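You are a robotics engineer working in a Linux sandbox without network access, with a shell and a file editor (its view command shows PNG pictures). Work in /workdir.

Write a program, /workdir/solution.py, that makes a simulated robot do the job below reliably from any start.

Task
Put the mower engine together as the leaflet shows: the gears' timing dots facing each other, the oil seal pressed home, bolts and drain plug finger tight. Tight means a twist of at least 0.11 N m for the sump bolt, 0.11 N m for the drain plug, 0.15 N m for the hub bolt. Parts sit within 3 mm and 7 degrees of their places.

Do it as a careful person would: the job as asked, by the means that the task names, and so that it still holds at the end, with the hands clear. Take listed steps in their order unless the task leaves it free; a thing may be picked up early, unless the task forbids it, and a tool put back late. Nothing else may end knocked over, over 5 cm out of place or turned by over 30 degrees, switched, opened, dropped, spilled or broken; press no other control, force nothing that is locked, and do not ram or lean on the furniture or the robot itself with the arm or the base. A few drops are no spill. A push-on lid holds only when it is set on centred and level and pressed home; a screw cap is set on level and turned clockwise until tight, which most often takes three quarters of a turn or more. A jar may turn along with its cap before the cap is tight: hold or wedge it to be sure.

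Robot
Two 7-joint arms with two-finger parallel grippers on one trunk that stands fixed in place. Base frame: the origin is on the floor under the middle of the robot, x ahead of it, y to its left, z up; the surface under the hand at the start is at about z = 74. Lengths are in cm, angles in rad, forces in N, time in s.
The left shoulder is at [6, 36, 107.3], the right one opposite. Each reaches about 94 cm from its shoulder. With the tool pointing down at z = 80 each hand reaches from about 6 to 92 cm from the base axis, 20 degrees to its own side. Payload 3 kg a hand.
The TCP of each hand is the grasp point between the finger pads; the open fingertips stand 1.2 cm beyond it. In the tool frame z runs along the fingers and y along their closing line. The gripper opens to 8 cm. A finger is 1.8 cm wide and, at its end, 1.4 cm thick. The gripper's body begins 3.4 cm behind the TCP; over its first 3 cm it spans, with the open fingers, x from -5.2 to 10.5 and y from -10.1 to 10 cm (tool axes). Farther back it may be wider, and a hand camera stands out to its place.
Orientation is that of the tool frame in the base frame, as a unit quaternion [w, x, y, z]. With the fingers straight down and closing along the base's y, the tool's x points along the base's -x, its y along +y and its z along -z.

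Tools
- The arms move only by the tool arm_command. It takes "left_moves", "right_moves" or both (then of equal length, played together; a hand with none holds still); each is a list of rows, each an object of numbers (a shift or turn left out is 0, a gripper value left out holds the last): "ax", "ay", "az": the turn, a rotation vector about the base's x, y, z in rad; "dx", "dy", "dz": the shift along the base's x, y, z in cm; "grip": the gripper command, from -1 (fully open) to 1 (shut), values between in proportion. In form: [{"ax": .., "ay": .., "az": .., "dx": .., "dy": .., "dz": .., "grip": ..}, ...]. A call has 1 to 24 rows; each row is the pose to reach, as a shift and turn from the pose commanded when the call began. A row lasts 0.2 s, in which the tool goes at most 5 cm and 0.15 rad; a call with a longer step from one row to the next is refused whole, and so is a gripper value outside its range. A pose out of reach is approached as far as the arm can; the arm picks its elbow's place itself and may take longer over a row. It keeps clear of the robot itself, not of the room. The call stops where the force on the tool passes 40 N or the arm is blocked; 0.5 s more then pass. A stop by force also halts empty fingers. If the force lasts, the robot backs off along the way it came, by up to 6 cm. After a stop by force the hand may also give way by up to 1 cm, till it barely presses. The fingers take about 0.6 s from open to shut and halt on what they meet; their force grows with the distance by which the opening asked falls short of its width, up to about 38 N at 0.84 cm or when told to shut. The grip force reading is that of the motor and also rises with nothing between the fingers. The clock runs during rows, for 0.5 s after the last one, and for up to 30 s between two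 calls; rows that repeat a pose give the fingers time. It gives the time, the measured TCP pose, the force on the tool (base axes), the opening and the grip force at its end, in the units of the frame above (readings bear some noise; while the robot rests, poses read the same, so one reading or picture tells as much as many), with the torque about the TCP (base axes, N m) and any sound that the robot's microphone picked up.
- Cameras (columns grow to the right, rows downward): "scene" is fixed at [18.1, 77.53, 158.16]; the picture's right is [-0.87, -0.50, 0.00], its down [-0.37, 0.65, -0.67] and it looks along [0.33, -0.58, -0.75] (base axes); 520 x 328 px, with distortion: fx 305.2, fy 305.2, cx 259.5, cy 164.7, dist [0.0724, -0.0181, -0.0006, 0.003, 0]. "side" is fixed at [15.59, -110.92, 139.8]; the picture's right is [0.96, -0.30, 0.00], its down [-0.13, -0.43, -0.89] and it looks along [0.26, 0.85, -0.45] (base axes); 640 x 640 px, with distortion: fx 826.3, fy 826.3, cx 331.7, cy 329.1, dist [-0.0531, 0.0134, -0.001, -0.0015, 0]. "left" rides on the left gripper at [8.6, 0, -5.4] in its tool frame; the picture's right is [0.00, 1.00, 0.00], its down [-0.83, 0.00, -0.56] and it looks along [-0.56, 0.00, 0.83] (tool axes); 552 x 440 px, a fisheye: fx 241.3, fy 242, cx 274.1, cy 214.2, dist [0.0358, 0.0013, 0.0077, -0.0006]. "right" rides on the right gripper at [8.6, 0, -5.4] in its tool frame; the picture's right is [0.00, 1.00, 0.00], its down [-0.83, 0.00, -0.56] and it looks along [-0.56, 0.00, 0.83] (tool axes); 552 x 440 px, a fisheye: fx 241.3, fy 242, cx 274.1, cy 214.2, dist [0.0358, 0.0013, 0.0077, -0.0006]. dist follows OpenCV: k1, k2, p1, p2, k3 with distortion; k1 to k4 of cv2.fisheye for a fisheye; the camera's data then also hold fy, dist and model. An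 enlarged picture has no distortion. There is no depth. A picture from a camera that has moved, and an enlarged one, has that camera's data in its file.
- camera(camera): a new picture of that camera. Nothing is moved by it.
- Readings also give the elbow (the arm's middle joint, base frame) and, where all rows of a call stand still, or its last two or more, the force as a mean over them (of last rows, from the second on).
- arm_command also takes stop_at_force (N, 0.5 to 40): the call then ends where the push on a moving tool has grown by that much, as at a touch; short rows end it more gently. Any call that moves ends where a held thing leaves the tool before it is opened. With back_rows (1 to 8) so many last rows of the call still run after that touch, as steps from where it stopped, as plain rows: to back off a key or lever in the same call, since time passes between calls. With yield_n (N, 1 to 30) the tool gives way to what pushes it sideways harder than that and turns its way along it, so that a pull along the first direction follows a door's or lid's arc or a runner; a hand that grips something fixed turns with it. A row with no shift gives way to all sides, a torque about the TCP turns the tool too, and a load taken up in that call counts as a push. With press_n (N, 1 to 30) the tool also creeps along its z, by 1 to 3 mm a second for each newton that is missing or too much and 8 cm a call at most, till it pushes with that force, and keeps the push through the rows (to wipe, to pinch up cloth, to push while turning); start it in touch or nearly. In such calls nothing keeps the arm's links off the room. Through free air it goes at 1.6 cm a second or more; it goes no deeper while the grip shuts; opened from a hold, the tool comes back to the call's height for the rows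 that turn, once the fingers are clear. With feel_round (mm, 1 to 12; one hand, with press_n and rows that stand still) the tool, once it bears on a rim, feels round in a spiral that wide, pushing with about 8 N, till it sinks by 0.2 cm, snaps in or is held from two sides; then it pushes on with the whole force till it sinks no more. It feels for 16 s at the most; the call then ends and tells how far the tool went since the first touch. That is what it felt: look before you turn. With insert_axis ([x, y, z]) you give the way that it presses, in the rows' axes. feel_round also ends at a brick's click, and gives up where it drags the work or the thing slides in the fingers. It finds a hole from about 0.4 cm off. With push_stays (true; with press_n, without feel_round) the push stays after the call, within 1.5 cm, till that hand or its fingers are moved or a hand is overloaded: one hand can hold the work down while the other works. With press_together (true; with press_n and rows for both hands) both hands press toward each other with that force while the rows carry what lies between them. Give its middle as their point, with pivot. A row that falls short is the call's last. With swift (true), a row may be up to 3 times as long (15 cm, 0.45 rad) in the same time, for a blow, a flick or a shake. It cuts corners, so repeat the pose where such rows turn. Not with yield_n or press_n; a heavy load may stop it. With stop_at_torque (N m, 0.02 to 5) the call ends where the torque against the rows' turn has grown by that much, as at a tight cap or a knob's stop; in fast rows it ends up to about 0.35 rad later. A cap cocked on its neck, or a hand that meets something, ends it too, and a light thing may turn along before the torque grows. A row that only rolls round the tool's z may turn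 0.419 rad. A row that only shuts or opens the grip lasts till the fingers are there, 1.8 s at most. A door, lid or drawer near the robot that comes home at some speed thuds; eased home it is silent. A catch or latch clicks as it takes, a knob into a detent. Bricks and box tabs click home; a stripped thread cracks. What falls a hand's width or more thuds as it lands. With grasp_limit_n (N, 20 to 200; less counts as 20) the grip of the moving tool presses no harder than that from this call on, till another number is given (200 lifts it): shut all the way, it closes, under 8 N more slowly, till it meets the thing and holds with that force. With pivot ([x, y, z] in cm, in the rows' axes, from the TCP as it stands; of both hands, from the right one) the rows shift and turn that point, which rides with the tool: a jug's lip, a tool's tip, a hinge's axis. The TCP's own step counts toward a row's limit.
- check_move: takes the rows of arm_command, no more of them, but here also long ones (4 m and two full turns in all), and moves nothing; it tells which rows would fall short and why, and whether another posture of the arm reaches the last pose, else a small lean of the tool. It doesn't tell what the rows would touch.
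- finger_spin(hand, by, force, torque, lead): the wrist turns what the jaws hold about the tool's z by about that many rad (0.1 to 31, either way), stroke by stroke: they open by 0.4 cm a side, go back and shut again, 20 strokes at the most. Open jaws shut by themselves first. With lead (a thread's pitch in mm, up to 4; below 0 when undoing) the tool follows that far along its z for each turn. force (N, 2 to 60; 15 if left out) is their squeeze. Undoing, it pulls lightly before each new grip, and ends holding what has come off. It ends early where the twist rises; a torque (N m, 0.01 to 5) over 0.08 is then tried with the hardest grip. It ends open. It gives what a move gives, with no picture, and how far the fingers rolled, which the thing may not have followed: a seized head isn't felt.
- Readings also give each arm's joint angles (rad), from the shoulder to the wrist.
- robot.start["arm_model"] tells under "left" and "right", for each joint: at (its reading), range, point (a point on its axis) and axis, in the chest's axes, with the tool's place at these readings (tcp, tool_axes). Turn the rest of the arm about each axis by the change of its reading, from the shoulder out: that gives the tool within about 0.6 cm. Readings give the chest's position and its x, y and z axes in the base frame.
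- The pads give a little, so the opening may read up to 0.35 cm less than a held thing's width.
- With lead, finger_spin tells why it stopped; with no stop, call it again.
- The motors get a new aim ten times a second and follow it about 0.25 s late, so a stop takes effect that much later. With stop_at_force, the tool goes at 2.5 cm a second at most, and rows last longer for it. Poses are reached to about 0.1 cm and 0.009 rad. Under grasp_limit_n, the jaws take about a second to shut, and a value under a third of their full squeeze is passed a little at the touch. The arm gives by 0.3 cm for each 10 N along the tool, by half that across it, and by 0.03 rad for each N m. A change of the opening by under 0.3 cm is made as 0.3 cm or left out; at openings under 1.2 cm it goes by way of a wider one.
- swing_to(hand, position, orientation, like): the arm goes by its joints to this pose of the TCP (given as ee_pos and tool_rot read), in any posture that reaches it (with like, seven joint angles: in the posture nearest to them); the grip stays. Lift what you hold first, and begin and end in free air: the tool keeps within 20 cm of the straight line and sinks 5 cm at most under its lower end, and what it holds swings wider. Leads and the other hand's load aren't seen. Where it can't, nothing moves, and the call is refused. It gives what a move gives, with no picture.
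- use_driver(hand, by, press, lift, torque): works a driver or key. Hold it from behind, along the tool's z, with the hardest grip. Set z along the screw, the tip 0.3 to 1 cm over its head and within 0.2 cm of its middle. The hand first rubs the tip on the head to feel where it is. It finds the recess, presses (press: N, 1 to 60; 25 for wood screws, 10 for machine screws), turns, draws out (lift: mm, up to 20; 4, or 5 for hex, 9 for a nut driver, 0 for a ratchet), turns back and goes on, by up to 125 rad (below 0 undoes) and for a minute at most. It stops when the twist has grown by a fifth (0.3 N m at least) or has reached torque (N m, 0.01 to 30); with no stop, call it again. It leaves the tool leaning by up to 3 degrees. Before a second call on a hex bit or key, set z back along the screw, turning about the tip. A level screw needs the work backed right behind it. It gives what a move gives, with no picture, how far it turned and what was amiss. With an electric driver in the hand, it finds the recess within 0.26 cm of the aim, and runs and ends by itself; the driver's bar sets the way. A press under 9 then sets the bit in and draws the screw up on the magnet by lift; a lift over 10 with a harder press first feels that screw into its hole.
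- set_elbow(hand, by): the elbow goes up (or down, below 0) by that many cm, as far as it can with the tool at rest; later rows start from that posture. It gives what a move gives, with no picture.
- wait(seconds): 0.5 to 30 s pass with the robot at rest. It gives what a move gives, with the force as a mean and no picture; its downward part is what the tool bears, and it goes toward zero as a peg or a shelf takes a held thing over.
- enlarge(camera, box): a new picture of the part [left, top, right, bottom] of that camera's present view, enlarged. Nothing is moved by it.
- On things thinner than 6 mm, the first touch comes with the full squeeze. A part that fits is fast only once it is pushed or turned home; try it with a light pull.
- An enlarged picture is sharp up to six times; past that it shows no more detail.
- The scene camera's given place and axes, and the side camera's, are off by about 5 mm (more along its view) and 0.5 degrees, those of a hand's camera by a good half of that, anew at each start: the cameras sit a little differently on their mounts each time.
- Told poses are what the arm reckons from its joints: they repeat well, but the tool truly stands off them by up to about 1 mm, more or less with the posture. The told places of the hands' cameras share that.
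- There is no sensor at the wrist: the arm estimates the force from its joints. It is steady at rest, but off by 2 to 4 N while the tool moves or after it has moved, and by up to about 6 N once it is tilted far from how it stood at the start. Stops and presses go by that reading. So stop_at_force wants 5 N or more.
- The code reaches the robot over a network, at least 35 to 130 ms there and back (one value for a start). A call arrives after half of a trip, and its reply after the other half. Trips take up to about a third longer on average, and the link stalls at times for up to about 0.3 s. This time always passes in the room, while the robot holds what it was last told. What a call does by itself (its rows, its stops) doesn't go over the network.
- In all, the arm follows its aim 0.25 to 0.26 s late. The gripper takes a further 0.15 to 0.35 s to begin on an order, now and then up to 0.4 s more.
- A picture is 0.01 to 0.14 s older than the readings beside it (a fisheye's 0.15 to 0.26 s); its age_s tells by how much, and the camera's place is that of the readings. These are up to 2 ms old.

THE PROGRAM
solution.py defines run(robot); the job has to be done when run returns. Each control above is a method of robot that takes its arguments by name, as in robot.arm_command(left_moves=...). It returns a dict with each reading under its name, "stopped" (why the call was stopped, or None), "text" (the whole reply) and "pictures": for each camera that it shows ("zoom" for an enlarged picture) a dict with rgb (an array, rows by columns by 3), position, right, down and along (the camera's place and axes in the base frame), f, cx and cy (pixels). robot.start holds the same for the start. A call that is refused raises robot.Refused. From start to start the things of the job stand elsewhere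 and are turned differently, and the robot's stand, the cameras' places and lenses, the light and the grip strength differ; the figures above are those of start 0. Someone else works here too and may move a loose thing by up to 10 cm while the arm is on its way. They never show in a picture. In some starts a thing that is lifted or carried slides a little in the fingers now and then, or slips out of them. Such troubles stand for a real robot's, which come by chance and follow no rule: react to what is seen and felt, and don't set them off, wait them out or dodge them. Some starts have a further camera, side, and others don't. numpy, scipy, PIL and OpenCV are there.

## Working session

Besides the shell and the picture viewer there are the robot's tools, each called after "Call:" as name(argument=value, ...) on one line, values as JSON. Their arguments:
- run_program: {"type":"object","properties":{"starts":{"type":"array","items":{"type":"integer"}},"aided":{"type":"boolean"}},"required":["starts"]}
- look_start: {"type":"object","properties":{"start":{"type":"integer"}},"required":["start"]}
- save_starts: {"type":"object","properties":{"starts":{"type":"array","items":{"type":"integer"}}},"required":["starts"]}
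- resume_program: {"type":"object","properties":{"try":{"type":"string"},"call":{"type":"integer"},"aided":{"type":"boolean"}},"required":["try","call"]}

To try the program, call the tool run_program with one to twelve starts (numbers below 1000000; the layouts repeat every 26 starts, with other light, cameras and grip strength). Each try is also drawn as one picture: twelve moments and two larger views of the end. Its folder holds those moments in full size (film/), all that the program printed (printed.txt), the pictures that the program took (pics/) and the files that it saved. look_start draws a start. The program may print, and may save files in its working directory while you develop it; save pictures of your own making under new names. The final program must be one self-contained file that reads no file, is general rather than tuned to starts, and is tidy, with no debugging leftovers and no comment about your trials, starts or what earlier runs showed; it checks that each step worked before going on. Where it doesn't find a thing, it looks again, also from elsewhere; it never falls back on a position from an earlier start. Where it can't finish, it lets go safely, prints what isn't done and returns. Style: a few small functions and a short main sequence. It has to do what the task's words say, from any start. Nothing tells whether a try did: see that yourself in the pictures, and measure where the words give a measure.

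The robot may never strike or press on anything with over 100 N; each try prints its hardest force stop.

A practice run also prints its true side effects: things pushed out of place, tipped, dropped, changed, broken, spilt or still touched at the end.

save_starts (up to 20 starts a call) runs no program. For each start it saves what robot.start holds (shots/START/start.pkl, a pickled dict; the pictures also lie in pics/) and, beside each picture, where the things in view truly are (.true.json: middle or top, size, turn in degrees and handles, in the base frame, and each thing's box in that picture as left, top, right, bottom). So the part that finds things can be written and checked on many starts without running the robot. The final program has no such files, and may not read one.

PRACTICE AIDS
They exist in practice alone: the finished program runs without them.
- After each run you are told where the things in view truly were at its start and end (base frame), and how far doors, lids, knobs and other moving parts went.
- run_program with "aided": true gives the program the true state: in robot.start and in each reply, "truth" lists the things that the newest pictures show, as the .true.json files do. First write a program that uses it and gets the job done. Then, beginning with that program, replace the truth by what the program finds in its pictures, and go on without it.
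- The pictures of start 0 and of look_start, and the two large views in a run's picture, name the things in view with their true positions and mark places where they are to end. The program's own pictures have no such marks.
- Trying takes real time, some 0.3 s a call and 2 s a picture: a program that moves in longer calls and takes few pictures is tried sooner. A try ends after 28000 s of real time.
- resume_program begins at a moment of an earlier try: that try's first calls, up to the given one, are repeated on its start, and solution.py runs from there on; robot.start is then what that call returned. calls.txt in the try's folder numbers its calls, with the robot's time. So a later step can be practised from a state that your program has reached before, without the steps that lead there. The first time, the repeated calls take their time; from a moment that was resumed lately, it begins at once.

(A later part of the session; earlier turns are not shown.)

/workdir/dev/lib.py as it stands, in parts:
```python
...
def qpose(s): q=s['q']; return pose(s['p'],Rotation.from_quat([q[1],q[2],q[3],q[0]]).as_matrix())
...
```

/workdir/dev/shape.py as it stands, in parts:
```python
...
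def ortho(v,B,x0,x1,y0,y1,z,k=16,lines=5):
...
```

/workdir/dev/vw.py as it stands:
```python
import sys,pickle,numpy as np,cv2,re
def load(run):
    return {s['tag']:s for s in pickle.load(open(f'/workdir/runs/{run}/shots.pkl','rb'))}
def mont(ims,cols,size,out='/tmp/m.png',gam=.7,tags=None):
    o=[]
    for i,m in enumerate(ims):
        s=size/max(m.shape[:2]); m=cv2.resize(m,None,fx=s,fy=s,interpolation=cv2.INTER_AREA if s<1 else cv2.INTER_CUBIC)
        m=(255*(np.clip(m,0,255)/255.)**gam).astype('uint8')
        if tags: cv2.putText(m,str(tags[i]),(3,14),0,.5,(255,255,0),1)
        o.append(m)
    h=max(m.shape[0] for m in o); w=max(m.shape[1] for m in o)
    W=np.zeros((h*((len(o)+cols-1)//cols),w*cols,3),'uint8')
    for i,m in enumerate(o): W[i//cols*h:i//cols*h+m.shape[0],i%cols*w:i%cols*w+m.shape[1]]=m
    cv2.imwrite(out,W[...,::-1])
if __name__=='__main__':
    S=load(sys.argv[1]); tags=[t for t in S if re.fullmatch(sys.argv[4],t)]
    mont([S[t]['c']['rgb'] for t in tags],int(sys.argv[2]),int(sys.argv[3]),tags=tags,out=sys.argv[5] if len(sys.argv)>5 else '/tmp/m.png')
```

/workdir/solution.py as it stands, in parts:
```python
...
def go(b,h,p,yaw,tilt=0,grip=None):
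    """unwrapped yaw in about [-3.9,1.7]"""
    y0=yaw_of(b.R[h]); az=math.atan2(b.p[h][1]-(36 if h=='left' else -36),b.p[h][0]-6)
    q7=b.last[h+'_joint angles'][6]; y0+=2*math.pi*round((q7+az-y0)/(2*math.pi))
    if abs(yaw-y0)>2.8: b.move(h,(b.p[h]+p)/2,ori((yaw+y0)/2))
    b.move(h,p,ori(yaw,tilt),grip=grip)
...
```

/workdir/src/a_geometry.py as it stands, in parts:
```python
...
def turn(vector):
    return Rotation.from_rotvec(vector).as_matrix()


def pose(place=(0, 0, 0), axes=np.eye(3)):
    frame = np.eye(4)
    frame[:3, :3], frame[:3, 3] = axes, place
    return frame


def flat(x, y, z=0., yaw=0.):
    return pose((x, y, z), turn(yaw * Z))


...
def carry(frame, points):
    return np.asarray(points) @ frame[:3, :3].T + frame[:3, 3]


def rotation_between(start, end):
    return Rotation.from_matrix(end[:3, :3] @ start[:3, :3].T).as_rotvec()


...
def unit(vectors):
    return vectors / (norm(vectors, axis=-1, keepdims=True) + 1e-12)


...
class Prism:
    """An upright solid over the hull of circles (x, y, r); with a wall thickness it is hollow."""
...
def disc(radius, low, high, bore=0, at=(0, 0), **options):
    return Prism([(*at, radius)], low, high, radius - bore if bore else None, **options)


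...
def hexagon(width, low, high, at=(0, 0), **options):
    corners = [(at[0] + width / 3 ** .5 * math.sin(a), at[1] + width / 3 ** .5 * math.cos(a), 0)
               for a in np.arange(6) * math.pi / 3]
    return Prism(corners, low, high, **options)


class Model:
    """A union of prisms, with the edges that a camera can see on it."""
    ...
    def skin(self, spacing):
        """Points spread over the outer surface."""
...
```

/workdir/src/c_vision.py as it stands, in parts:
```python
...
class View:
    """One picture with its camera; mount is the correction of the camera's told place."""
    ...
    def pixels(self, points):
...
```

View /tmp/m.png

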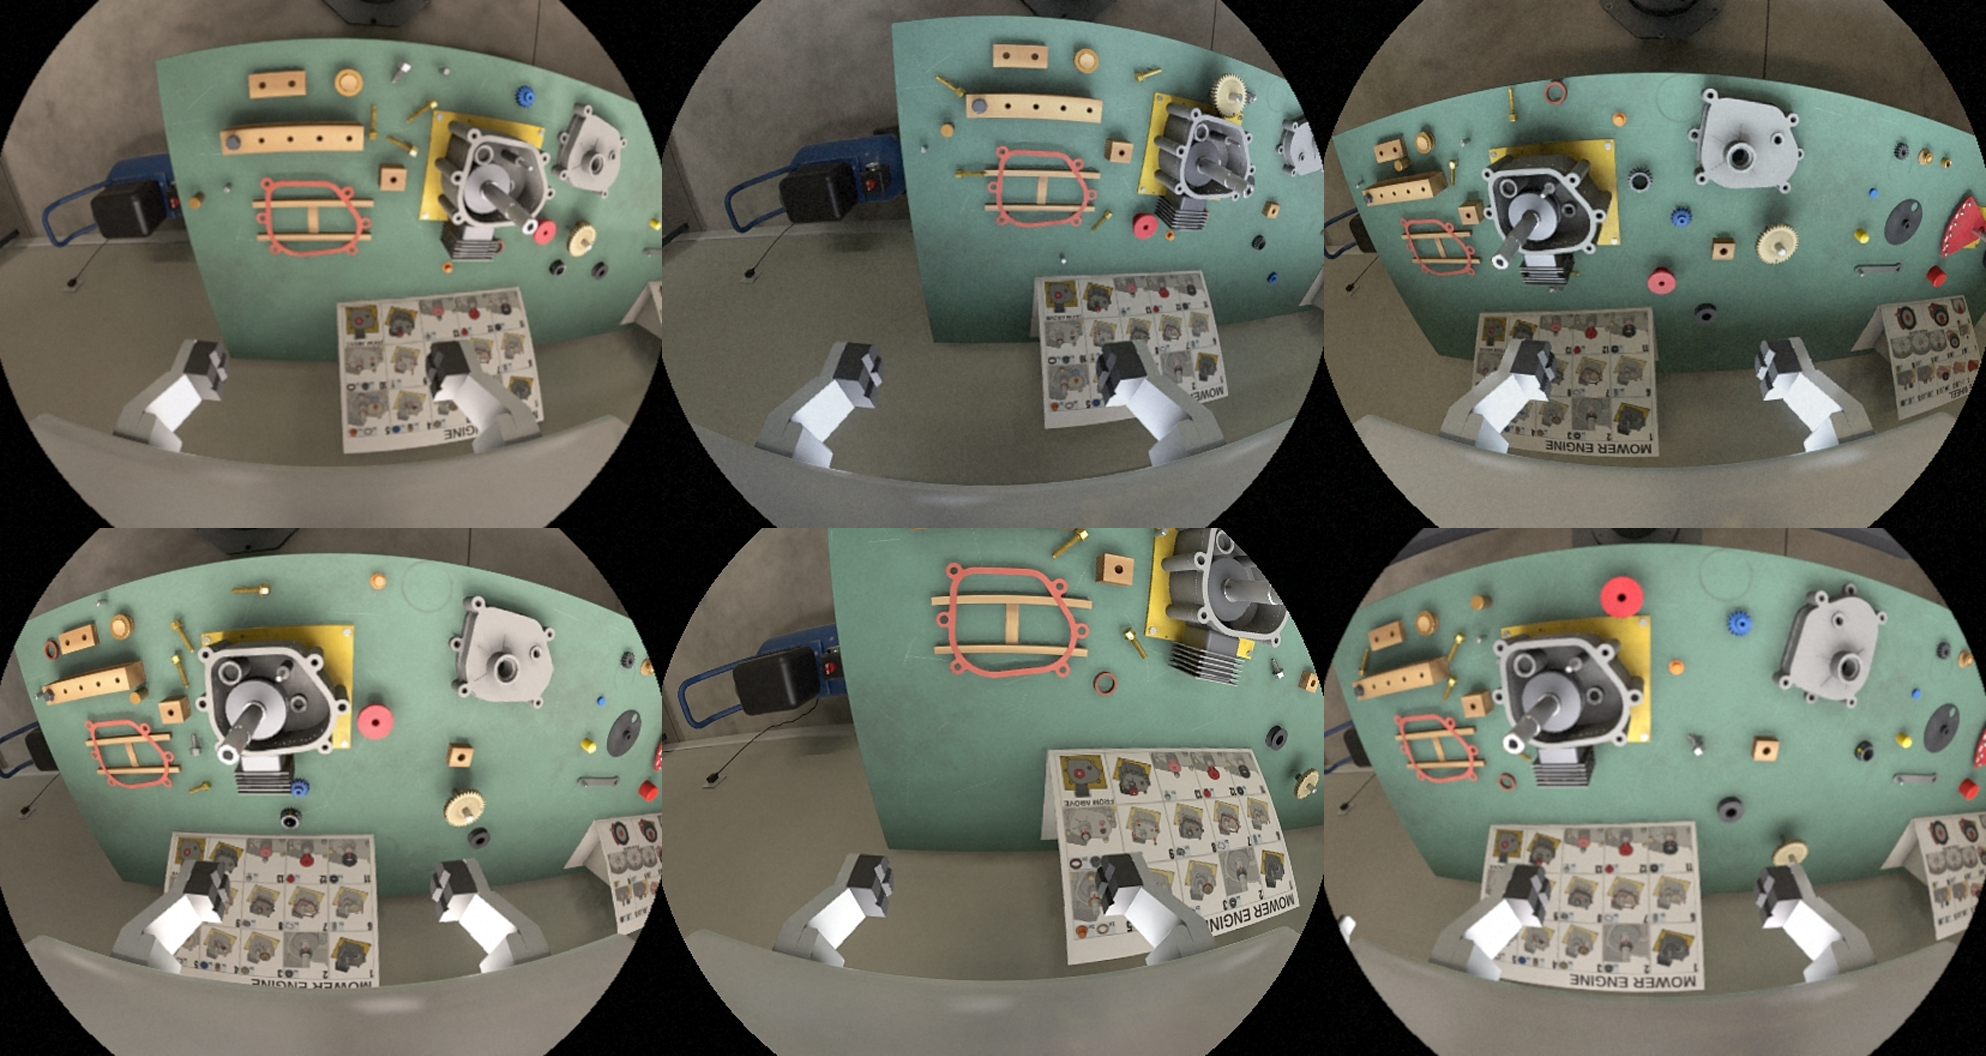

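```bash
cd /workdir/dev; cat >> lib.py <<'E'
import json
def truths(n):
    T={}
    for f in glob.glob(f'/workdir/shots/{n}/pics/*.true.json'):
        d=json.load(open(f))
        for t in (d if isinstance(d,list) else d['things']): T[(t['name'],tuple(t['centre']))]=t
    return list(T.values())
def true_bench(n):
    g=[t for t in truths(n) if 'gasket' in t['name']][0]['centre']; return flat(g[0]-8.1,g[1]+26.6,74)
def start(n): return pickle.load(open(f'/workdir/shots/{n}/start.pkl','rb'))
E
cat > v8.py <<'E'
from shape import *
from scipy.optimize import least_squares
L=((2,'right'),(9,'right'),(10,'left'),(3,'left'),(4,'right'),(4,'left'))
V=[View(start(n)['pictures'][h],np.zeros(6)) for n,h in L]; B=[true_bench(n) for n,h in L]
def tri(name,pts):
    def res(P):
        r=[]
        for u,v in pts:
            i=int(u//662)+3*int(v//528); r+=list(V[i].pixels(carry(B[i],P))-np.array([u%662,v%528])/1.2)
        return r
    o=least_squares(res,[10,0,0.]); print(name,o.x,abs(o.fun).max())
tri('leaf low right',[(337,303),(1036,278),(1480,312),(172,833),(1048,750),(1491,825)])
tri('leaf low left',[(519,288),(1202,271),(1651,307),(375,835),(1252,751),(1696,822)])
tri('leaf top right',[(343,453),(1045,429),(1068,964)])
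tri('leaf top left',[(543,421),(1229,396),(1658,455),(1299,907),(1704,988)])
tri('block hole',[(1274,210),(1724,251),(462,757),(1766,751),(1313,683)])
tri('blue cap',[(1873,192),(601,701),(1916,693)])
tri('yellow cap',[(1863,237),(590,747),(1904,742)])
tri('gear',[(1902,151),(628,660),(1945,652)])
tri('lever',[(1857,270),(581,783),(1897,780)])
tri('leaf2 low right',[(1890,300),(596,820),(1916,817)])
tri('leaf2 back right',[(1853,349),(565,868),(1883,867),(622,324)])
tri('table near right',[(156,61),(892,23),(1333,135)])
tri('table far right',[(225,356),(934,342),(1441,355),(125,880),(889,849),(1437,877)])
rel={}
for n in range(13):
    for t in truths(n): rel.setdefault(t['name'],[]).append(np.array(t['centre'][:2])-true_bench(n)[:2,3])
for k,v in rel.items(): print(k,np.min(v,0),np.max(v,0))
E
python3 v8.py
```

```text
leaf low right [ 27.259 -22.548   0.468] 15.864234706170976
leaf low left [25.317 19.367  0.704] 10.42838468146249
leaf top right [ 56.718 -19.115  21.09 ] 15.48960025084665
leaf top left [40.614 20.82  26.265] 12.179982315150767
block hole [ 8.809 31.144  2.087] 1.830110758966498
blue cap [-3.56  60.322  0.771] 0.9851049211157488
yellow cap [ 5.913 61.145  1.421] 1.0783247296351703
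gear [-12.348  64.904   0.766] 1.6742753575305187
lever [14.451 63.606  1.369] 1.0035274996313888
leaf2 low right [ 37.971  99.949 -12.105] 0.8734756819764584
leaf2 back right [43.636 77.537  1.374] 1.0672395249334272
table near right [-19.711 -51.291  -1.172] 2.027102017579427
table far right [ 51.195 -51.554  -1.54 ] 2.980542213900833
crank gear [-14.4   2.4] [32.1 51.9]
camshaft [-12.4   3.7] [32.2 52. ]
governor gear [-15.   -7.3] [30.4 54.6]
governor spool [-16.3  -0.6] [18.8 47.6]
oil strainer [-17.9 -46.4] [21.  -2.9]
thrust washer [-13.5 -21.3] [-13.5 -21.3]
dowel pin [-18.  -46.5] [22.3  9.9]
sump gasket [  8.1 -26.6] [  8.1 -26.6]
sump cover [-10.2  22.7] [-3.8 42.6]
drive pulley [ 4.  16.6] [28.9 47.3]
drive hub [-12.6  -6.3] [28.7 40.8]
oil seal [-17.8 -38.9] [20.9  9. ]
sump bolt [-17.9 -43.5] [19.8  9.5]
```

```bash
cd /workdir/dev; cat > v9.py <<'E'
from shape import *
ims=[]
for n in range(13):
    s=start(n); B=true_bench(n); o=[]
    for h in ('left','right'):
        v=View(s['pictures'][h],np.zeros(6)); o.append(ortho(v,B,-24,46,-56,72,0,4.5,lines=10).astype(float))
    ys=np.arange(72,-56,-1/4.5); yl=s['left_ee_pos'][1]-B[1,3]; yr=s['right_ee_pos'][1]-B[1,3]
    w=(ys>(yl+yr)/2)[None,:,None]
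    im=np.where(w,o[0],o[1]).astype('u1'); ims.append(im)
mont(ims,3,660,tags=list(range(13)),gam=.8)
E
python3 v9.py
```

```text
(no output)
```

View /tmp/m.png

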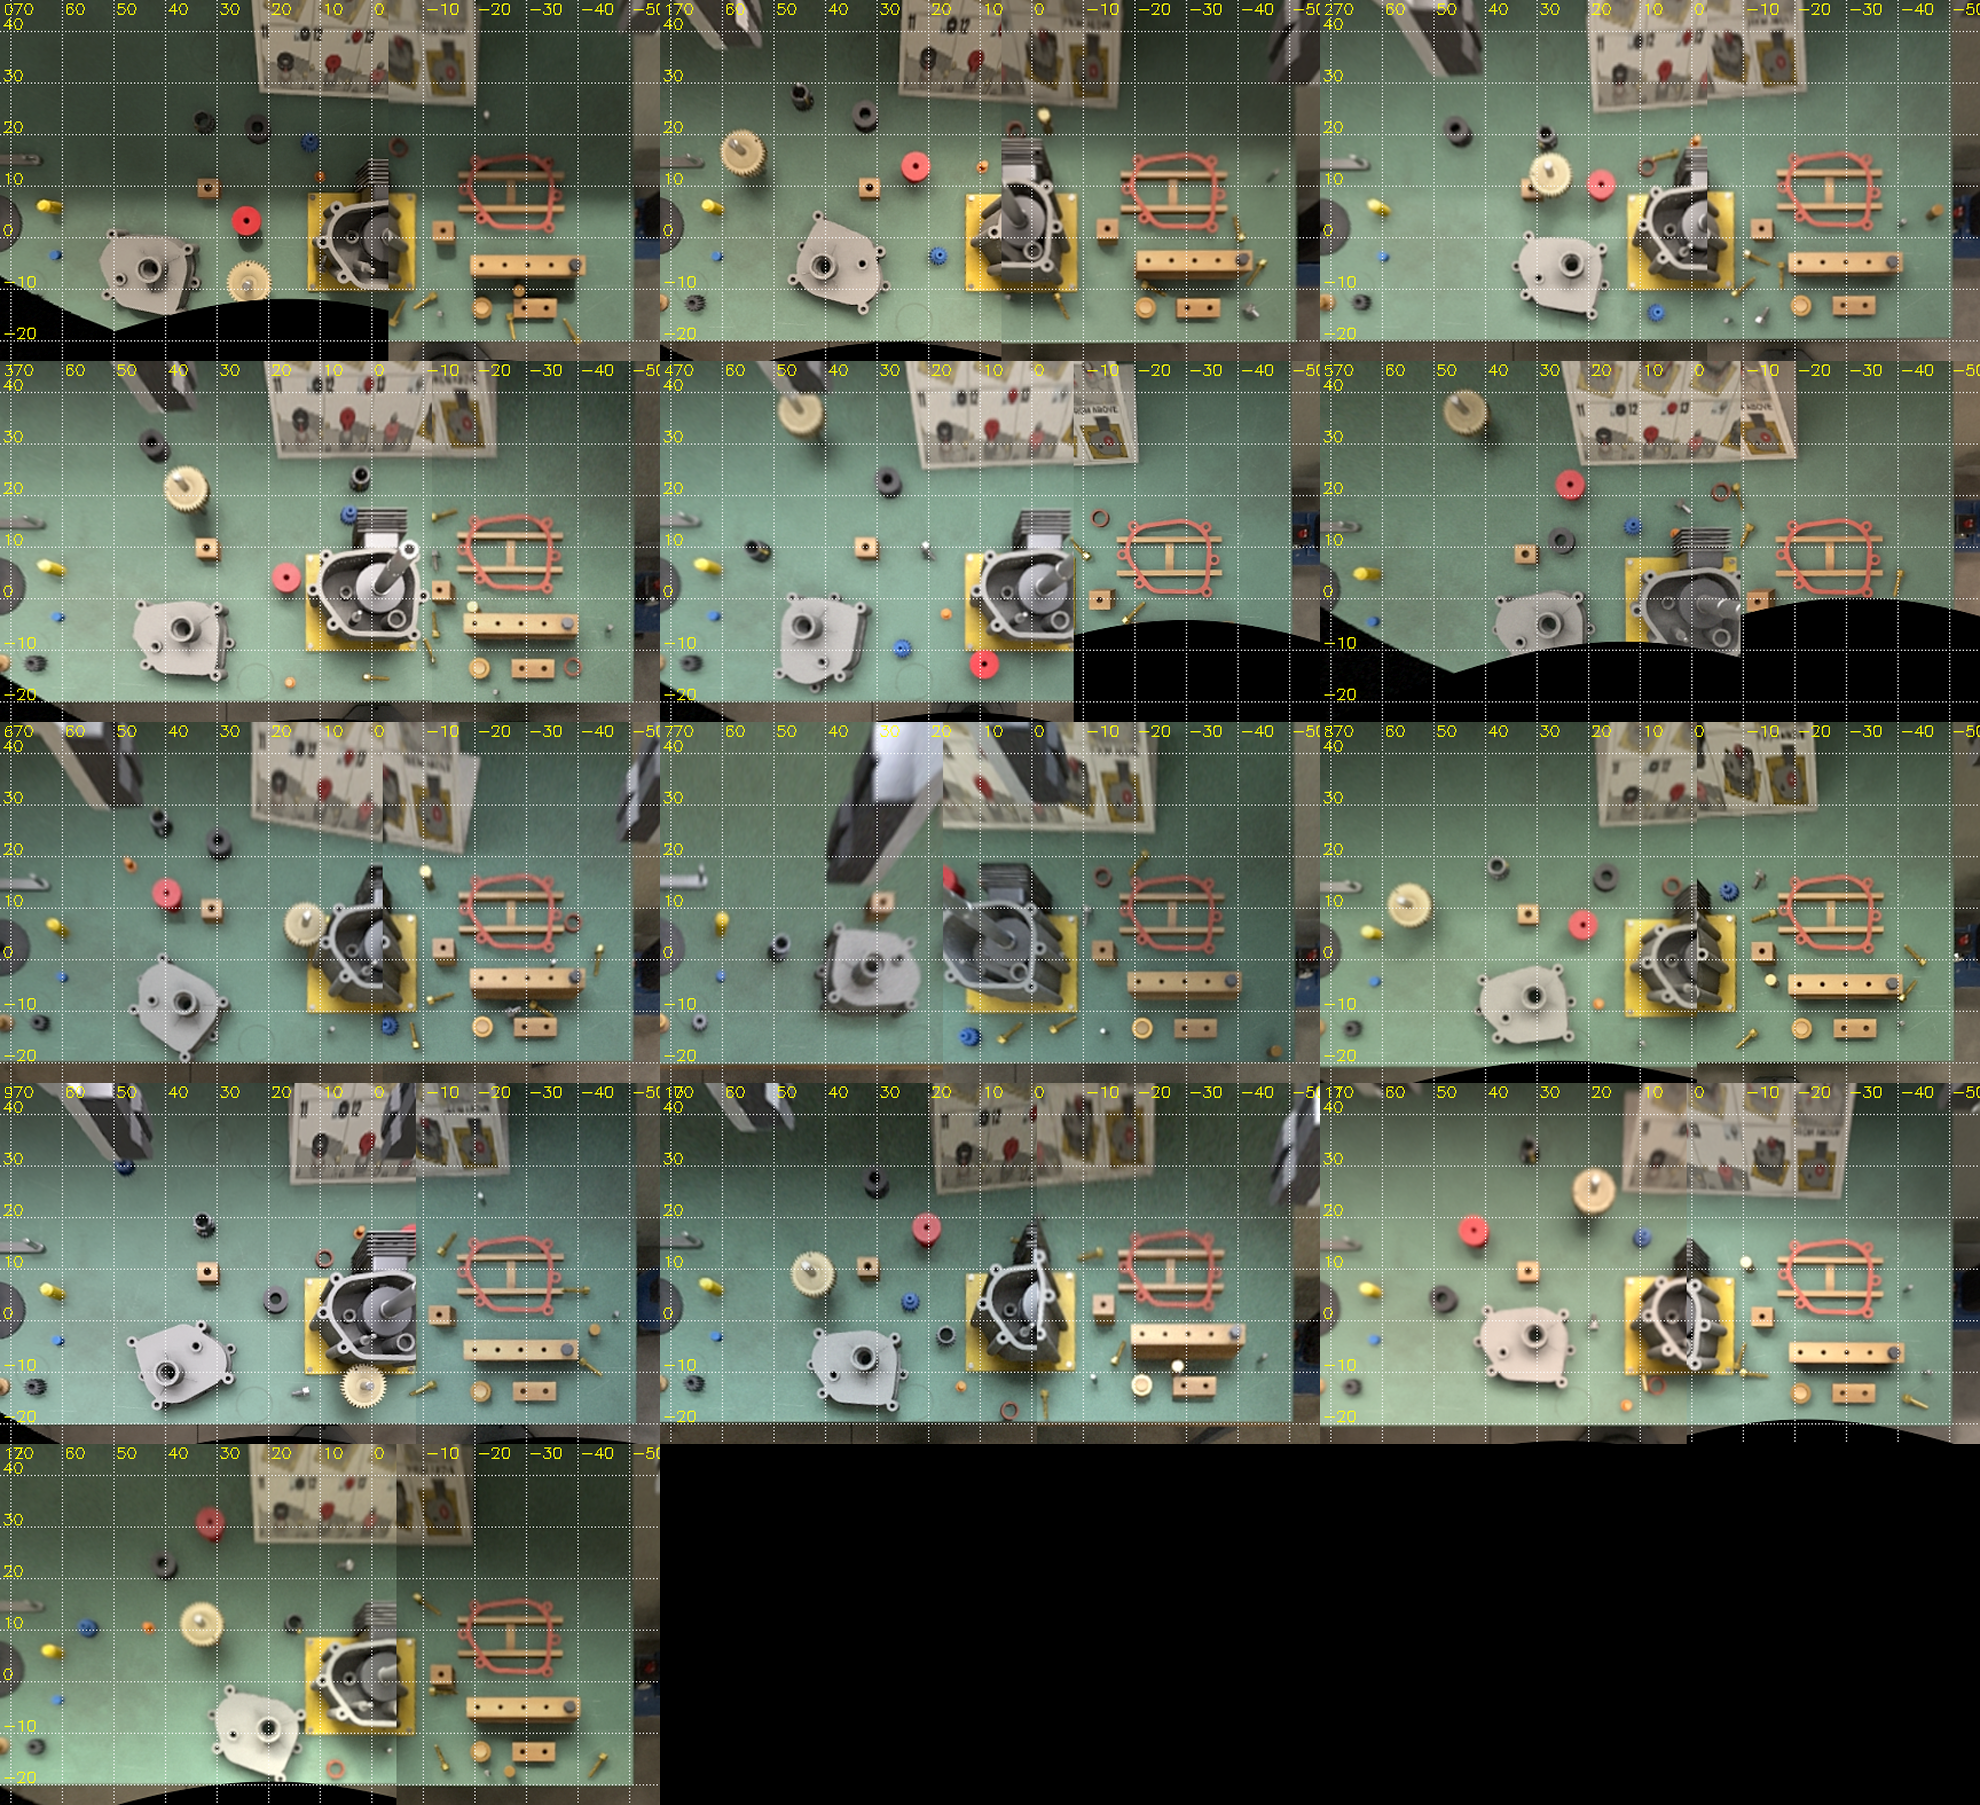

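```bash
cd /workdir
cd src; cat > b_models.py <<'E'


# --------------------------------------------------------------------------------------- models
# The bench frame has its origin on the bench top under the crankshaft; the cylinder points along x.

BOLT_HOLES = [(-8.03, -4.90), (4.50, 8.965), (4.29, -4.81), (-6.30, 7.866)]
DOWEL_HOLES = [(-1.924, -6.307), (-.872, 11.05)]
CAM, GOVERNOR, STRAINER, DRAIN = (0, 5.4), (-5.01, 4.04), (-5.39, -2.40), (-2.98, 5.79)


def wall(grown=0.):
    return [(*at, radius + grown) for at, radius in
            (((0, 0), 5.79), (CAM, 5.08), (GOVERNOR, 3.18), (STRAINER, 2.98))]


def ears(holes, radius, high, bore):
    return [disc(radius, 0, high, bore, at, seen='top') for at in holes]


PLATE = box(-10.18, 8.37, -8.38, 12.77, 0, .6, seen='')
CRANK = [disc(1.25, 7, 13.9, seen='side'), disc(1.1, 13.9, 18., seen='side'), disc(.96, 18., 18.15, .61, seen='top')]
CASE = Model([Prism(wall(), 0, 8, .78, seen='top'), *ears(BOLT_HOLES, .985, 8, .435), *ears(DOWEL_HOLES, .985, 8, .53),
              *CRANK, PLATE, disc(4, 0, 6.25, seen=''), disc(1.5, 0, 7, seen=''),
              disc(1.44, 0, 7.22, 1.17, STRAINER, seen='top'), disc(.8, 0, 7, at=GOVERNOR, seen=''),
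              disc(.35, 7, 10, at=GOVERNOR, seen='side'),
              box(5.6, 8.5, -3, 3, 0, 7, seen=''), box(8.3, 12.3, -4, 4, 0, 7.6, seen=''),
              *(disc(.55, 0, 1.1, at=(x, y), seen='') for x in (-9.48, 7.67) for y in (-7.68, 12.07))], .25)
RACKS = Model([box(-7.7, -4.2, -39.2, -19.4, 0, 4.75), box(-15.2, -11.7, -35.4, -27.3, 0, 1.35),
               box(-1.2, 2.3, -16.2, -12.4, 0, 3.), box(7, 10.6, 29.4, 33, 0, 2.1),
               box(4.8, 5.9, -36.8, -16.8, 0, 1.2), box(11.1, 12.2, -36.8, -16.8, 0, 1.2),
               box(5.9, 11.1, -27.6, -26, 0, .4), disc(1.7, 0, 1.4, at=(-13.5, -21.3)),
               disc(1.2, 0, 2.2, at=(-13.5, -21.3))], .4)


def flange_bolt(radius, length, tip, flange, head, top):
    return Model([disc(tip, 0, .25, seen='bottom'), disc(radius, .25, length, seen='side'),
                  disc(flange, length, length + .17, seen='top bottom'), disc(head, length, top, seen='top side')])


MODELS = {
    'crank gear': Model([disc(2, 0, 1.1, 1.27, seen=''), disc(1.55, 1.1, 2.2, 1.27, seen='top side')]),
    'camshaft': Model([disc(.7, 0, 4.7, seen=''), disc(1.3, 1.6, 4.7, seen=''), disc(3.75, 4.7, 5.79, 2.8, seen=''),
                       disc(2.8, 4.7, 5.8, seen='top'), disc(.7, 5.8, 7.82, seen='top side'),
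                       disc(.52, 7.82, 8, seen='top')]),
    'strainer': Model([disc(1, 0, 3)], .1),
    'governor gear': Model([disc(1.8, 0, 1.15, .38, seen=''), disc(.8, 1.15, 2.1, .38)], .1),
    'washer': Model([disc(1.9, 0, .3, 1.28)]),
    'spool': Model([disc(1, 0, .22), disc(.65, .22, 1.4)], .1),
    'dowel': Model([disc(.4, 0, .1, seen=''), disc(.5, .1, 2.3), disc(.4, 2.3, 2.4, seen='top')], .08),
    'gasket': Model([Prism(wall(.04), 0, .12, .87, seen='top'), *ears(BOLT_HOLES, 1.02, .12, .43),
                     *ears(DOWEL_HOLES, 1.02, .12, .5)], .25),
    'cover': Model([Prism(wall(-.4), 0, 2.96, seen='top'), Prism(wall(), 0, 1.06, seen=''),
                    *ears(BOLT_HOLES, .985, 2.96, .453), *ears(DOWEL_HOLES, .985, 1.06, .537),
                    disc(2.18, 2.96, 5.28, 1.77, seen='top side'), disc(1.9, 2.96, 4.65, 1.27, seen='top'),
                    disc(1.08, 2.96, 3.46, .65, DRAIN, seen='top')], .2),
    'sump bolt': flange_bolt(.39, 4.2, .25, .84, .71, 5.16),
    'drain plug': Model([disc(.6, 0, 1.2, seen='side bottom'), disc(1.14, 1.2, 1.37, seen='top bottom'),
                         hexagon(1.68, 1.37, 2.15, seen='top')], .1),
    'seal': Model([disc(1.69, 0, .92, 1.27)]),
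    'pulley': Model([disc(2.4, 0, .15, 1.125, seen='bottom'), disc(1.6, .15, 1.65, 1.125, seen=''),
                     disc(2.4, 1.65, 1.8, 1.125, seen='top')]),
    'hub': Model([disc(1.6, 0, 2.45, 1.125, seen='bottom side'), disc(2.6, 2.45, 3.12, .53),
                  disc(2.52, 3.12, 3.2, .62, seen='top')]),
    'hub bolt': flange_bolt(.48, 2.3, .35, 1.1, .87, 3.4),
}

HAND_BODY = [box(-2.1, 2.1, -10.1, 10.1, -5, -3.4), box(-2.6, 2.6, -10.1, 10.1, -7, -5),
             box(-3.15, 3.15, -10.1, 10.1, -10.5, -7), box(-5.25, -2, -1.7, 1.7, -8.2, -4.4)]
HAND_REAR = [box(8.3, 10.9, -1.3, 1.3, -6, -4.8), box(7.5, 10.9, -1.3, 1.3, -8.4, -6), box(3, 7.5, -.8, .8, -9.8, -7.),
             disc(4.4, -16, -10.5), box(-3, 3, -8.5, -2, -14.5, -10.7)]
BODY_SKIN = Model(HAND_BODY + HAND_REAR).skin(.9)


def fingers(opening):
    steps = ((0, 1.4, -.6, 1.2), (.3, 2.1, -1.5, -.6), (.8, 2.7, -3.4, -1.5))
    return [box(-.9, .9, side * (opening / 2 + inner), side * (opening / 2 + outer), low, high)
            for side in (-1, 1) for inner, outer, low, high in steps]
E
cat > d_arms.py <<'E'


# ----------------------------------------------------------------------------------------- arms

DOWN = pose(axes=np.diag([-1., 1., -1.]))


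class Trouble(Exception):
    """A step went wrong; the text says how."""


class Arm:
    """The kinematics of one arm, for many postures at once."""

    def __init__(self, start, name):
        model, chest = start['arm_model'][name], pose(start['chest position'], np.array(start['chest axes']).T)
        self.zero, self.range = np.array(model['at']), np.array(model['range'])
        self.points, self.axes = carry(chest, model['point']), unit(np.array(model['axis']) @ chest[:3, :3].T)
        self.tool = chest @ pose(model['tcp'], np.array(model['tool_axes']).T)
        self.shoulder = self.points[0]

    def forward(self, joints):
        frames = np.tile(np.eye(4), (len(joints), 1, 1))
        points, axes = np.zeros((2, len(joints), 7, 3))
        for k in range(7):
            axes[:, k] = frames[:, :3, :3] @ self.axes[k]
            points[:, k] = frames[:, :3, :3] @ self.points[k] + frames[:, :3, 3]
            frames[:, :3, 3] -= points[:, k]
            frames[:, :3] = turn(axes[:, k] * (joints[:, k] - self.zero[k])[:, None]) @ frames[:, :3]
            frames[:, :3, 3] += points[:, k]
        return frames @ self.tool, points, axes

    def solve(self, goals, joints, rounds=30):
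        """Postures for the goals from the given ones, and their strain (inf where none is found)."""
        low, high = (self.range + [.1, -.1]).T
        for step in range(rounds + 1):
            tools, points, axes = self.forward(joints)
            error = np.c_[(goals[:, :3, 3] - tools[:, :3, 3]) / 30,
                          Rotation.from_matrix(goals[:, :3, :3] @ tools[:, :3, :3].mT).as_rotvec()]
            pinch = np.maximum(0, low + .4 - joints) - np.maximum(0, joints - high + .4)
            if step == rounds:
                strain = 4 * (pinch ** 2).sum(1) + .3 * joints[:, 2] ** 2 + .1 * joints[:, 4] ** 2
                return joints, np.where((norm(error, axis=1) < .004) & (joints[:, 3] > .55), strain, np.inf)
            rates = np.concatenate([np.cross(axes, tools[:, None, :3, 3] - points) / 30, axes], 2).mT
            ease = (pinch - joints * [0, 0, .15, 0, .05, 0, 0]) * (step < rounds - 8)
            rest = error - (rates @ ease[..., None])[..., 0]
            change = ease + (rates.mT @ np.linalg.solve(rates @ rates.mT + 1e-3 * np.eye(6), rest[..., None]))[..., 0]
            joints = np.clip(joints + change / np.maximum(1, 2.5 * abs(change).max(1, keepdims=True)), low, high)

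    def postures(self, goals):
        """The easiest posture for each goal, and its strain."""
        seeds = np.tile([0, .3, 0, 1.7, 0, 1.2, 0], (3, len(goals), 1))
        seeds[..., 0] = np.arctan2(*(goals[:, 1::-1, 3] - self.shoulder[1::-1]).T) * self.axes[0, 2]
        seeds[..., 6] = np.array([-2.7, -.8, 1.1])[:, None]
        joints, strain = self.solve(np.tile(goals, (3, 1, 1)), seeds.reshape(-1, 7))
        best = strain.reshape(3, -1).argmin(0) * len(goals) + np.arange(len(goals))
        return joints[best], strain[best]

    def balls(self, joints):
        """Centres of balls of about 5.5 cm radius that fill the forearm and the wrist."""
        _, points, axes = self.forward(joints)
        elbow, wrist, across = points[:, 3], points[:, 4], axes[:, 5]
        return np.stack([wrist + share * (elbow - wrist) + side * across
                         for share in (0, .2, .4) for side in (-7, 0, 7)], 1)


class Hand:
    """One arm with its gripper and camera."""

    def __init__(self, robot, name, readings):
        self.robot, self.name, self.readings = robot, name, readings
        self.arm, self.mount = Arm(robot.start, name), np.zeros(6)
        self.lens = {key: value for key, value in robot.start['pictures'][name].items() if key != 'rgb'}
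        self.size = np.array(robot.start['pictures'][name]['rgb'].shape[1::-1])
        self.camera = inv(self.tool) @ View(self.lens, self.mount).told

    def call(self, control, **arguments):
        reply = getattr(self.robot, control)(**arguments)
        self.readings.update(reply)
        return reply

    def reading(self, name):
        return np.array(self.readings[f'{self.name}_{name}'])

    @property
    def tool(self):
        return pose(self.reading('ee_pos'), Rotation.from_quat(np.roll(self.reading('tool_rot'), -1)).as_matrix())

    @property
    def opening(self):
        return float(self.reading('opening'))

    def send(self, steps, grip=None, **options):
        rows = [dict(zip(('dx', 'dy', 'dz', 'ax', 'ay', 'az'), map(float, step))) for step in steps]
        if grip is not None:
            rows = [{**row, 'grip': float(np.clip(1 - grip / 4, -1, 1))} for row in rows]
        return self.call('arm_command', **{self.name + '_moves': rows}, **options)

    def grip(self, opening, **options):
        self.send(np.zeros((2, 6)), opening, **options)

    def move(self, goal, guard=None, stride=3., **options):
        """Go straight to a pose; a guard stops at that force. Returns whether nothing stopped it."""
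        way = np.r_[goal[:3, 3] - self.tool[:3, 3], rotation_between(self.tool, goal)]
        count = math.ceil(max(norm(way[:3]) / stride, norm(way[3:]) / .12, 1))
        if guard:
            options['stop_at_force'] = guard
        for done in range(0, count, 22):
            shares = np.minimum(np.arange(1, min(22, count - done) + 3), min(22, count - done)) / count
            if self.send(shares[:, None] * way, **options)['stopped']:
                return False
        return True

    def creep(self, goal, guard=10., stride=1.):
        """A guarded move that goes on as long as it gains ground. Returns the distance still to go."""
        left = math.inf
        for _ in range(6):
            free = self.move(goal, guard, stride)
            before, left = left, norm(goal[:3, 3] - self.tool[:3, 3])
            if free or left < .05 or left > before - .08:
                break
        return left

    def swing(self, goal, joints):
        turn_to = np.roll(Rotation.from_matrix(goal[:3, :3]).as_quat(), 1)
        self.call('swing_to', hand=self.name, position=goal[:3, 3].tolist(), orientation=turn_to.tolist(),
                  like=joints.tolist())

    def view_from(self, tool):
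        """What the camera would see from a pose of the tool; it has no picture."""
        camera = tool @ self.camera
        axes = dict(zip(('right', 'down', 'along', 'position'), camera[:3].T))
        return View({**self.lens, **axes}, self.mount, [(Model(HAND_BODY + fingers(self.opening)), tool)])

    def look(self, points):
        """An enlarged picture that takes in the points."""
        aim = self.view_from(self.tool)
        pixels = aim.pixels(np.asarray(points))
        half = np.clip(np.ptp(pixels, axis=0).max() / 2, 46, 190)
        middle = np.clip((pixels.min(0) + pixels.max(0)) / 2, half, self.size - half)
        frame = np.r_[middle - half, middle + half].astype(int).tolist()
        return View(self.robot.enlarge(camera=self.name, box=frame)['pictures']['zoom'], self.mount, aim.screens)
E
cd ../dev; python3 -c "import numpy; print(numpy.__version__)"; cat > k1.py <<'E'
from lib import *
s=start(0)
for h in ('left','right'):
    A=Arm(s,h)
    S=[x for r in ('005_start0','009_start0','010_start0') for x in load(r).values() if x['h']==h and x['tag'].endswith('full')]
    q=np.array([x['j'] for x in S]); T=np.array([qpose(x) for x in S]); F=A.forward(q)[0]
    print(h,len(S),'fk err',abs(F-T)[:,:3,3].max(),abs(F-T)[:,:3,:3].max())
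    t0=time.time(); j,c=A.postures(T); print(time.time()-t0)
    for i in range(0,len(S),3): print(S[i]['tag'].ljust(24),q[i].round(2),j[i].round(2),round(c[i],2))
print(len(BODY_SKIN),len(Model(fingers(3)).skin(.4)))
E
python3 k1.py
```

```text
2.3.5
left 62 fk err 0.12905510278238097 0.003325106192650862
0.0333552360534668
case0_full               [ 0.42  0.06  0.35  2.48 -0.04  0.6   0.8 ] [ 0.77  0.05  0.    2.49 -0.    0.6   0.78] 0.0
case3_full               [ 0.3   0.18  0.3   2.07 -0.32  1.11 -0.73] [ 0.61  0.17 -0.01  2.07 -0.26  1.1  -0.77] 0.01
case6_full               [ 0.15  0.57  0.42  1.67 -0.27  0.95 -2.44] [ 0.5   0.53 -0.    1.68  0.    0.93 -2.6 ] 0.0
case9_full               [ 0.38  0.13  0.36  2.12 -0.06  0.91  1.47] [ 0.74  0.12 -0.01  2.12  0.    0.91  1.43] 0.0
gov0_full                [ 0.28  0.51  0.06  1.97 -0.05  0.66  0.38] [ 0.33  0.51  0.02  1.97 -0.02  0.66  0.35] 0.0
spool0_full              [ 0.2   0.39  0.22  2.18 -0.2   0.63  0.78] [ 0.43  0.38  0.    2.18 -0.05  0.61  0.68] 0.0
pulley0_full             [ 0.02  0.49  0.18  2.01 -0.19  0.68  0.53] [ 0.19  0.48  0.    2.01 -0.06  0.67  0.45] 0.0
crank0_full              [-0.07  0.48  0.1   2.01 -0.15  0.67  0.33] [ 0.02  0.48  0.01  2.01 -0.08  0.66  0.29] 0.0
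hub0_full                [-0.3   0.13  0.5   2.62 -0.23  0.45  0.61] [ 0.23  0.11  0.    2.62 -0.09  0.44  0.51] 0.03
cam0_full                [-0.51 -0.42  1.19  3.01  0.85  0.5   0.05] [ 1.52 -1.02 -1.52  2.94 -1.4   1.09 -3.55] inf
cover0_full              [-0.92 -0.62  0.75  2.88  0.38  0.96 -0.37] [-0.26 -0.49 -0.    2.89 -0.12  0.91  0.02] 0.51
fing-1_full              [-1.61 -0.96  1.18  1.71  0.77  1.96 -0.23] [ 0.22 -0.07  0.01  1.78 -0.    1.63  0.43] 0.0
fing1_full               [-1.61 -0.96  1.18  1.71  0.77  1.96 -0.23] [ 0.22 -0.07  0.01  1.78 -0.    1.63  0.43] 0.0
other2_full              [-1.   -0.76  0.93  2.05  1.    1.63 -1.54] [ 0.4  -0.35 -0.05  2.13  0.38  1.19 -1.11] 0.01
cam_pre_full             [ 0.56  0.12 -0.28  2.7   0.1   0.33 -3.33] [ 0.12  0.11  0.12  2.71 -0.04  0.33 -3.23] 0.14
cam_down_full            [ 0.38  0.39  0.15  2.23 -0.11  0.53  1.75] [ 0.66  0.38 -0.12  2.23  0.09  0.53  1.61] 0.01
governor gear_held_full  [ 0.16  0.49  0.18  1.61 -0.09  1.06  0.36] [ 0.3   0.48  0.02  1.6  -0.01  1.06  0.31] 0.0
governor gear_after_full [ 0.32  0.2   0.28  2.36 -0.1   0.58  0.68] [ 0.6   0.2   0.01  2.36 -0.01  0.58  0.61] 0.0
spool_over_full          [ 0.3   0.24  0.3   2.36 -0.13  0.55  0.7 ] [ 0.6   0.23  0.01  2.36 -0.    0.55  0.61] 0.0
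cover_pre_full           [ 0.03  0.2  -0.17  2.65  0.11  0.3  -0.42] [-0.15  0.2  -0.01  2.65  0.    0.29 -0.34] 0.05
cover_down_full          [ 0.14 -0.19 -0.04  2.57  0.    0.76 -0.02] [ 0.12 -0.19 -0.01  2.57  0.01  0.77 -0.03] 0.0
right 48 fk err 0.11069834937806888 0.0033543337334382695
0.02864217758178711
strainer_pre_full        [-1.9  -0.34  2.38  2.69  0.88  0.3  -0.36] [ 0.31  0.21 -0.02  2.76  0.03  0.17  0.26] 0.19
strainer_down_full       [-1.12 -1.47  1.6   2.12  1.5   1.51  2.07] [ 0.37  0.32  0.33  2.23 -0.16  0.61 -3.29] 0.12
washer_held_full         [-0.81 -1.17  1.2   2.62  1.06  1.4  -0.84] [ 0.48 -0.41 -0.    2.72 -0.    0.83 -0.04] 0.13
washer_after_full        [-1.3  -1.16  1.66  1.88  1.2   1.37 -0.51] [ 0.67  0.34  0.02  1.97 -0.01  0.84  0.17] 0.0
dowel_over_full          [-1.24 -1.41  1.66  2.09  1.47  1.42  1.23] [ 1.16  0.41 -0.52  2.19  0.35  0.63  1.78] 0.26
dowel2_pre_full          [-2.09 -1.48  1.84  1.4   1.43  1.32 -0.31] [ 0.22  0.88  0.02  1.49 -0.03  0.77  0.26] 0.0
dowel2_down_full         [-1.41 -1.29  1.88  1.59  1.27  1.26  0.23] [ 0.82  0.69  0.    1.68 -0.02  0.77  0.84] 0.0
case1_full               [-1.31 -1.09  1.57  1.78  1.28  1.57  1.08] [0.72 0.28 0.   1.87 0.25 0.97 1.59] 0.01
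case4_full               [-1.3  -1.26  1.57  1.82  0.98  1.38 -1.94] [ 0.72  0.32 -0.03  1.88 -0.34  1.04 -1.13] 0.01
plug2_full               [-1.34  1.43  1.65  2.44 -1.51  1.69 -3.6 ] [ 0.02  0.02  0.16  2.56 -0.34  0.62 -3.55] inf
seal2_full               [-0.32  1.45  1.42  1.35 -1.43  1.35 -3.06] [ 0.08  0.88  0.53  1.42 -0.46  0.87 -3.37] 0.3
bolt2_full               [-0.55  1.33  1.5   2.23 -1.4   1.57 -3.06] [ 0.14  0.31  0.65  2.32 -0.49  0.78 -3.54] 0.78
gask2_full               [-0.62  1.43  1.65  1.81 -1.49  1.8  -3.53] [ 1.2   0.51 -0.8   1.92  0.22  0.95  1.89] 0.58
racks2_full              [-0.91  1.38  1.74  2.37 -1.33  1.75 -3.24] [ 0.87 -0.06 -0.29  2.48 -0.25  0.84 -3.55] inf
leaf2_full               [-0.71  1.68  1.95  2.17 -1.6   2.15 -3.64] [ 0.58 -0.02 -0.03  2.29 -0.31  0.92 -3.55] inf
gasket_over_full         [-0.03  1.47  1.65  1.5  -1.6   1.82 -3.64] [ 1.45  0.72 -0.74  1.59  0.31  1.06  1.86] 0.49
2600 912
```

```bash
cd /workdir; ls runs/010_start0 runs/010_start0/pics | head -30; ls runs/010_start0/pics | wc -l; f=$(ls runs/010_start0/pics/*zoom*.json | head -1); cat $f; df -h /workdir | tail -1; du -sh runs/*; python3 dev/vw.py 009_start0 5 390 '(cam|governor gear|spool|strainer|dowel)_(pre|held|over|after)_0'
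```

```text
runs/010_start0:
calls.txt
film
film.png
pics
printed.txt
shots.pkl
solution.py

runs/010_start0/pics:
319_right.json
319_right.png
320_zoom.json
320_zoom.png
323_right.json
323_right.png
324_zoom.json
324_zoom.png
326_right.json
326_right.png
327_zoom.json
327_zoom.png
330_right.json
330_right.png
331_zoom.json
331_zoom.png
333_right.json
333_right.png
334_zoom.json
334_zoom.png
132
{"position": [51.61, 4.9, 109.91], "right": [-0.0008, 1.0, 0.0013], "down": [0.9989, 0.0007, 0.0478], "along": [0.0478, 0.0014, -0.9989], "f": 562.2, "cx": 279.1, "cy": 276.4, "age_s": 0.246}/dev/vda        252G  2.0G   80G   3% /
1.5M	runs/002_start1
11M	runs/003_start0
15M	runs/004_start0
168M	runs/005_start0
56M	runs/006_start0
87M	runs/007_start0
19M	runs/008_start0
83M	runs/009_start0
79M	runs/010_start0
```

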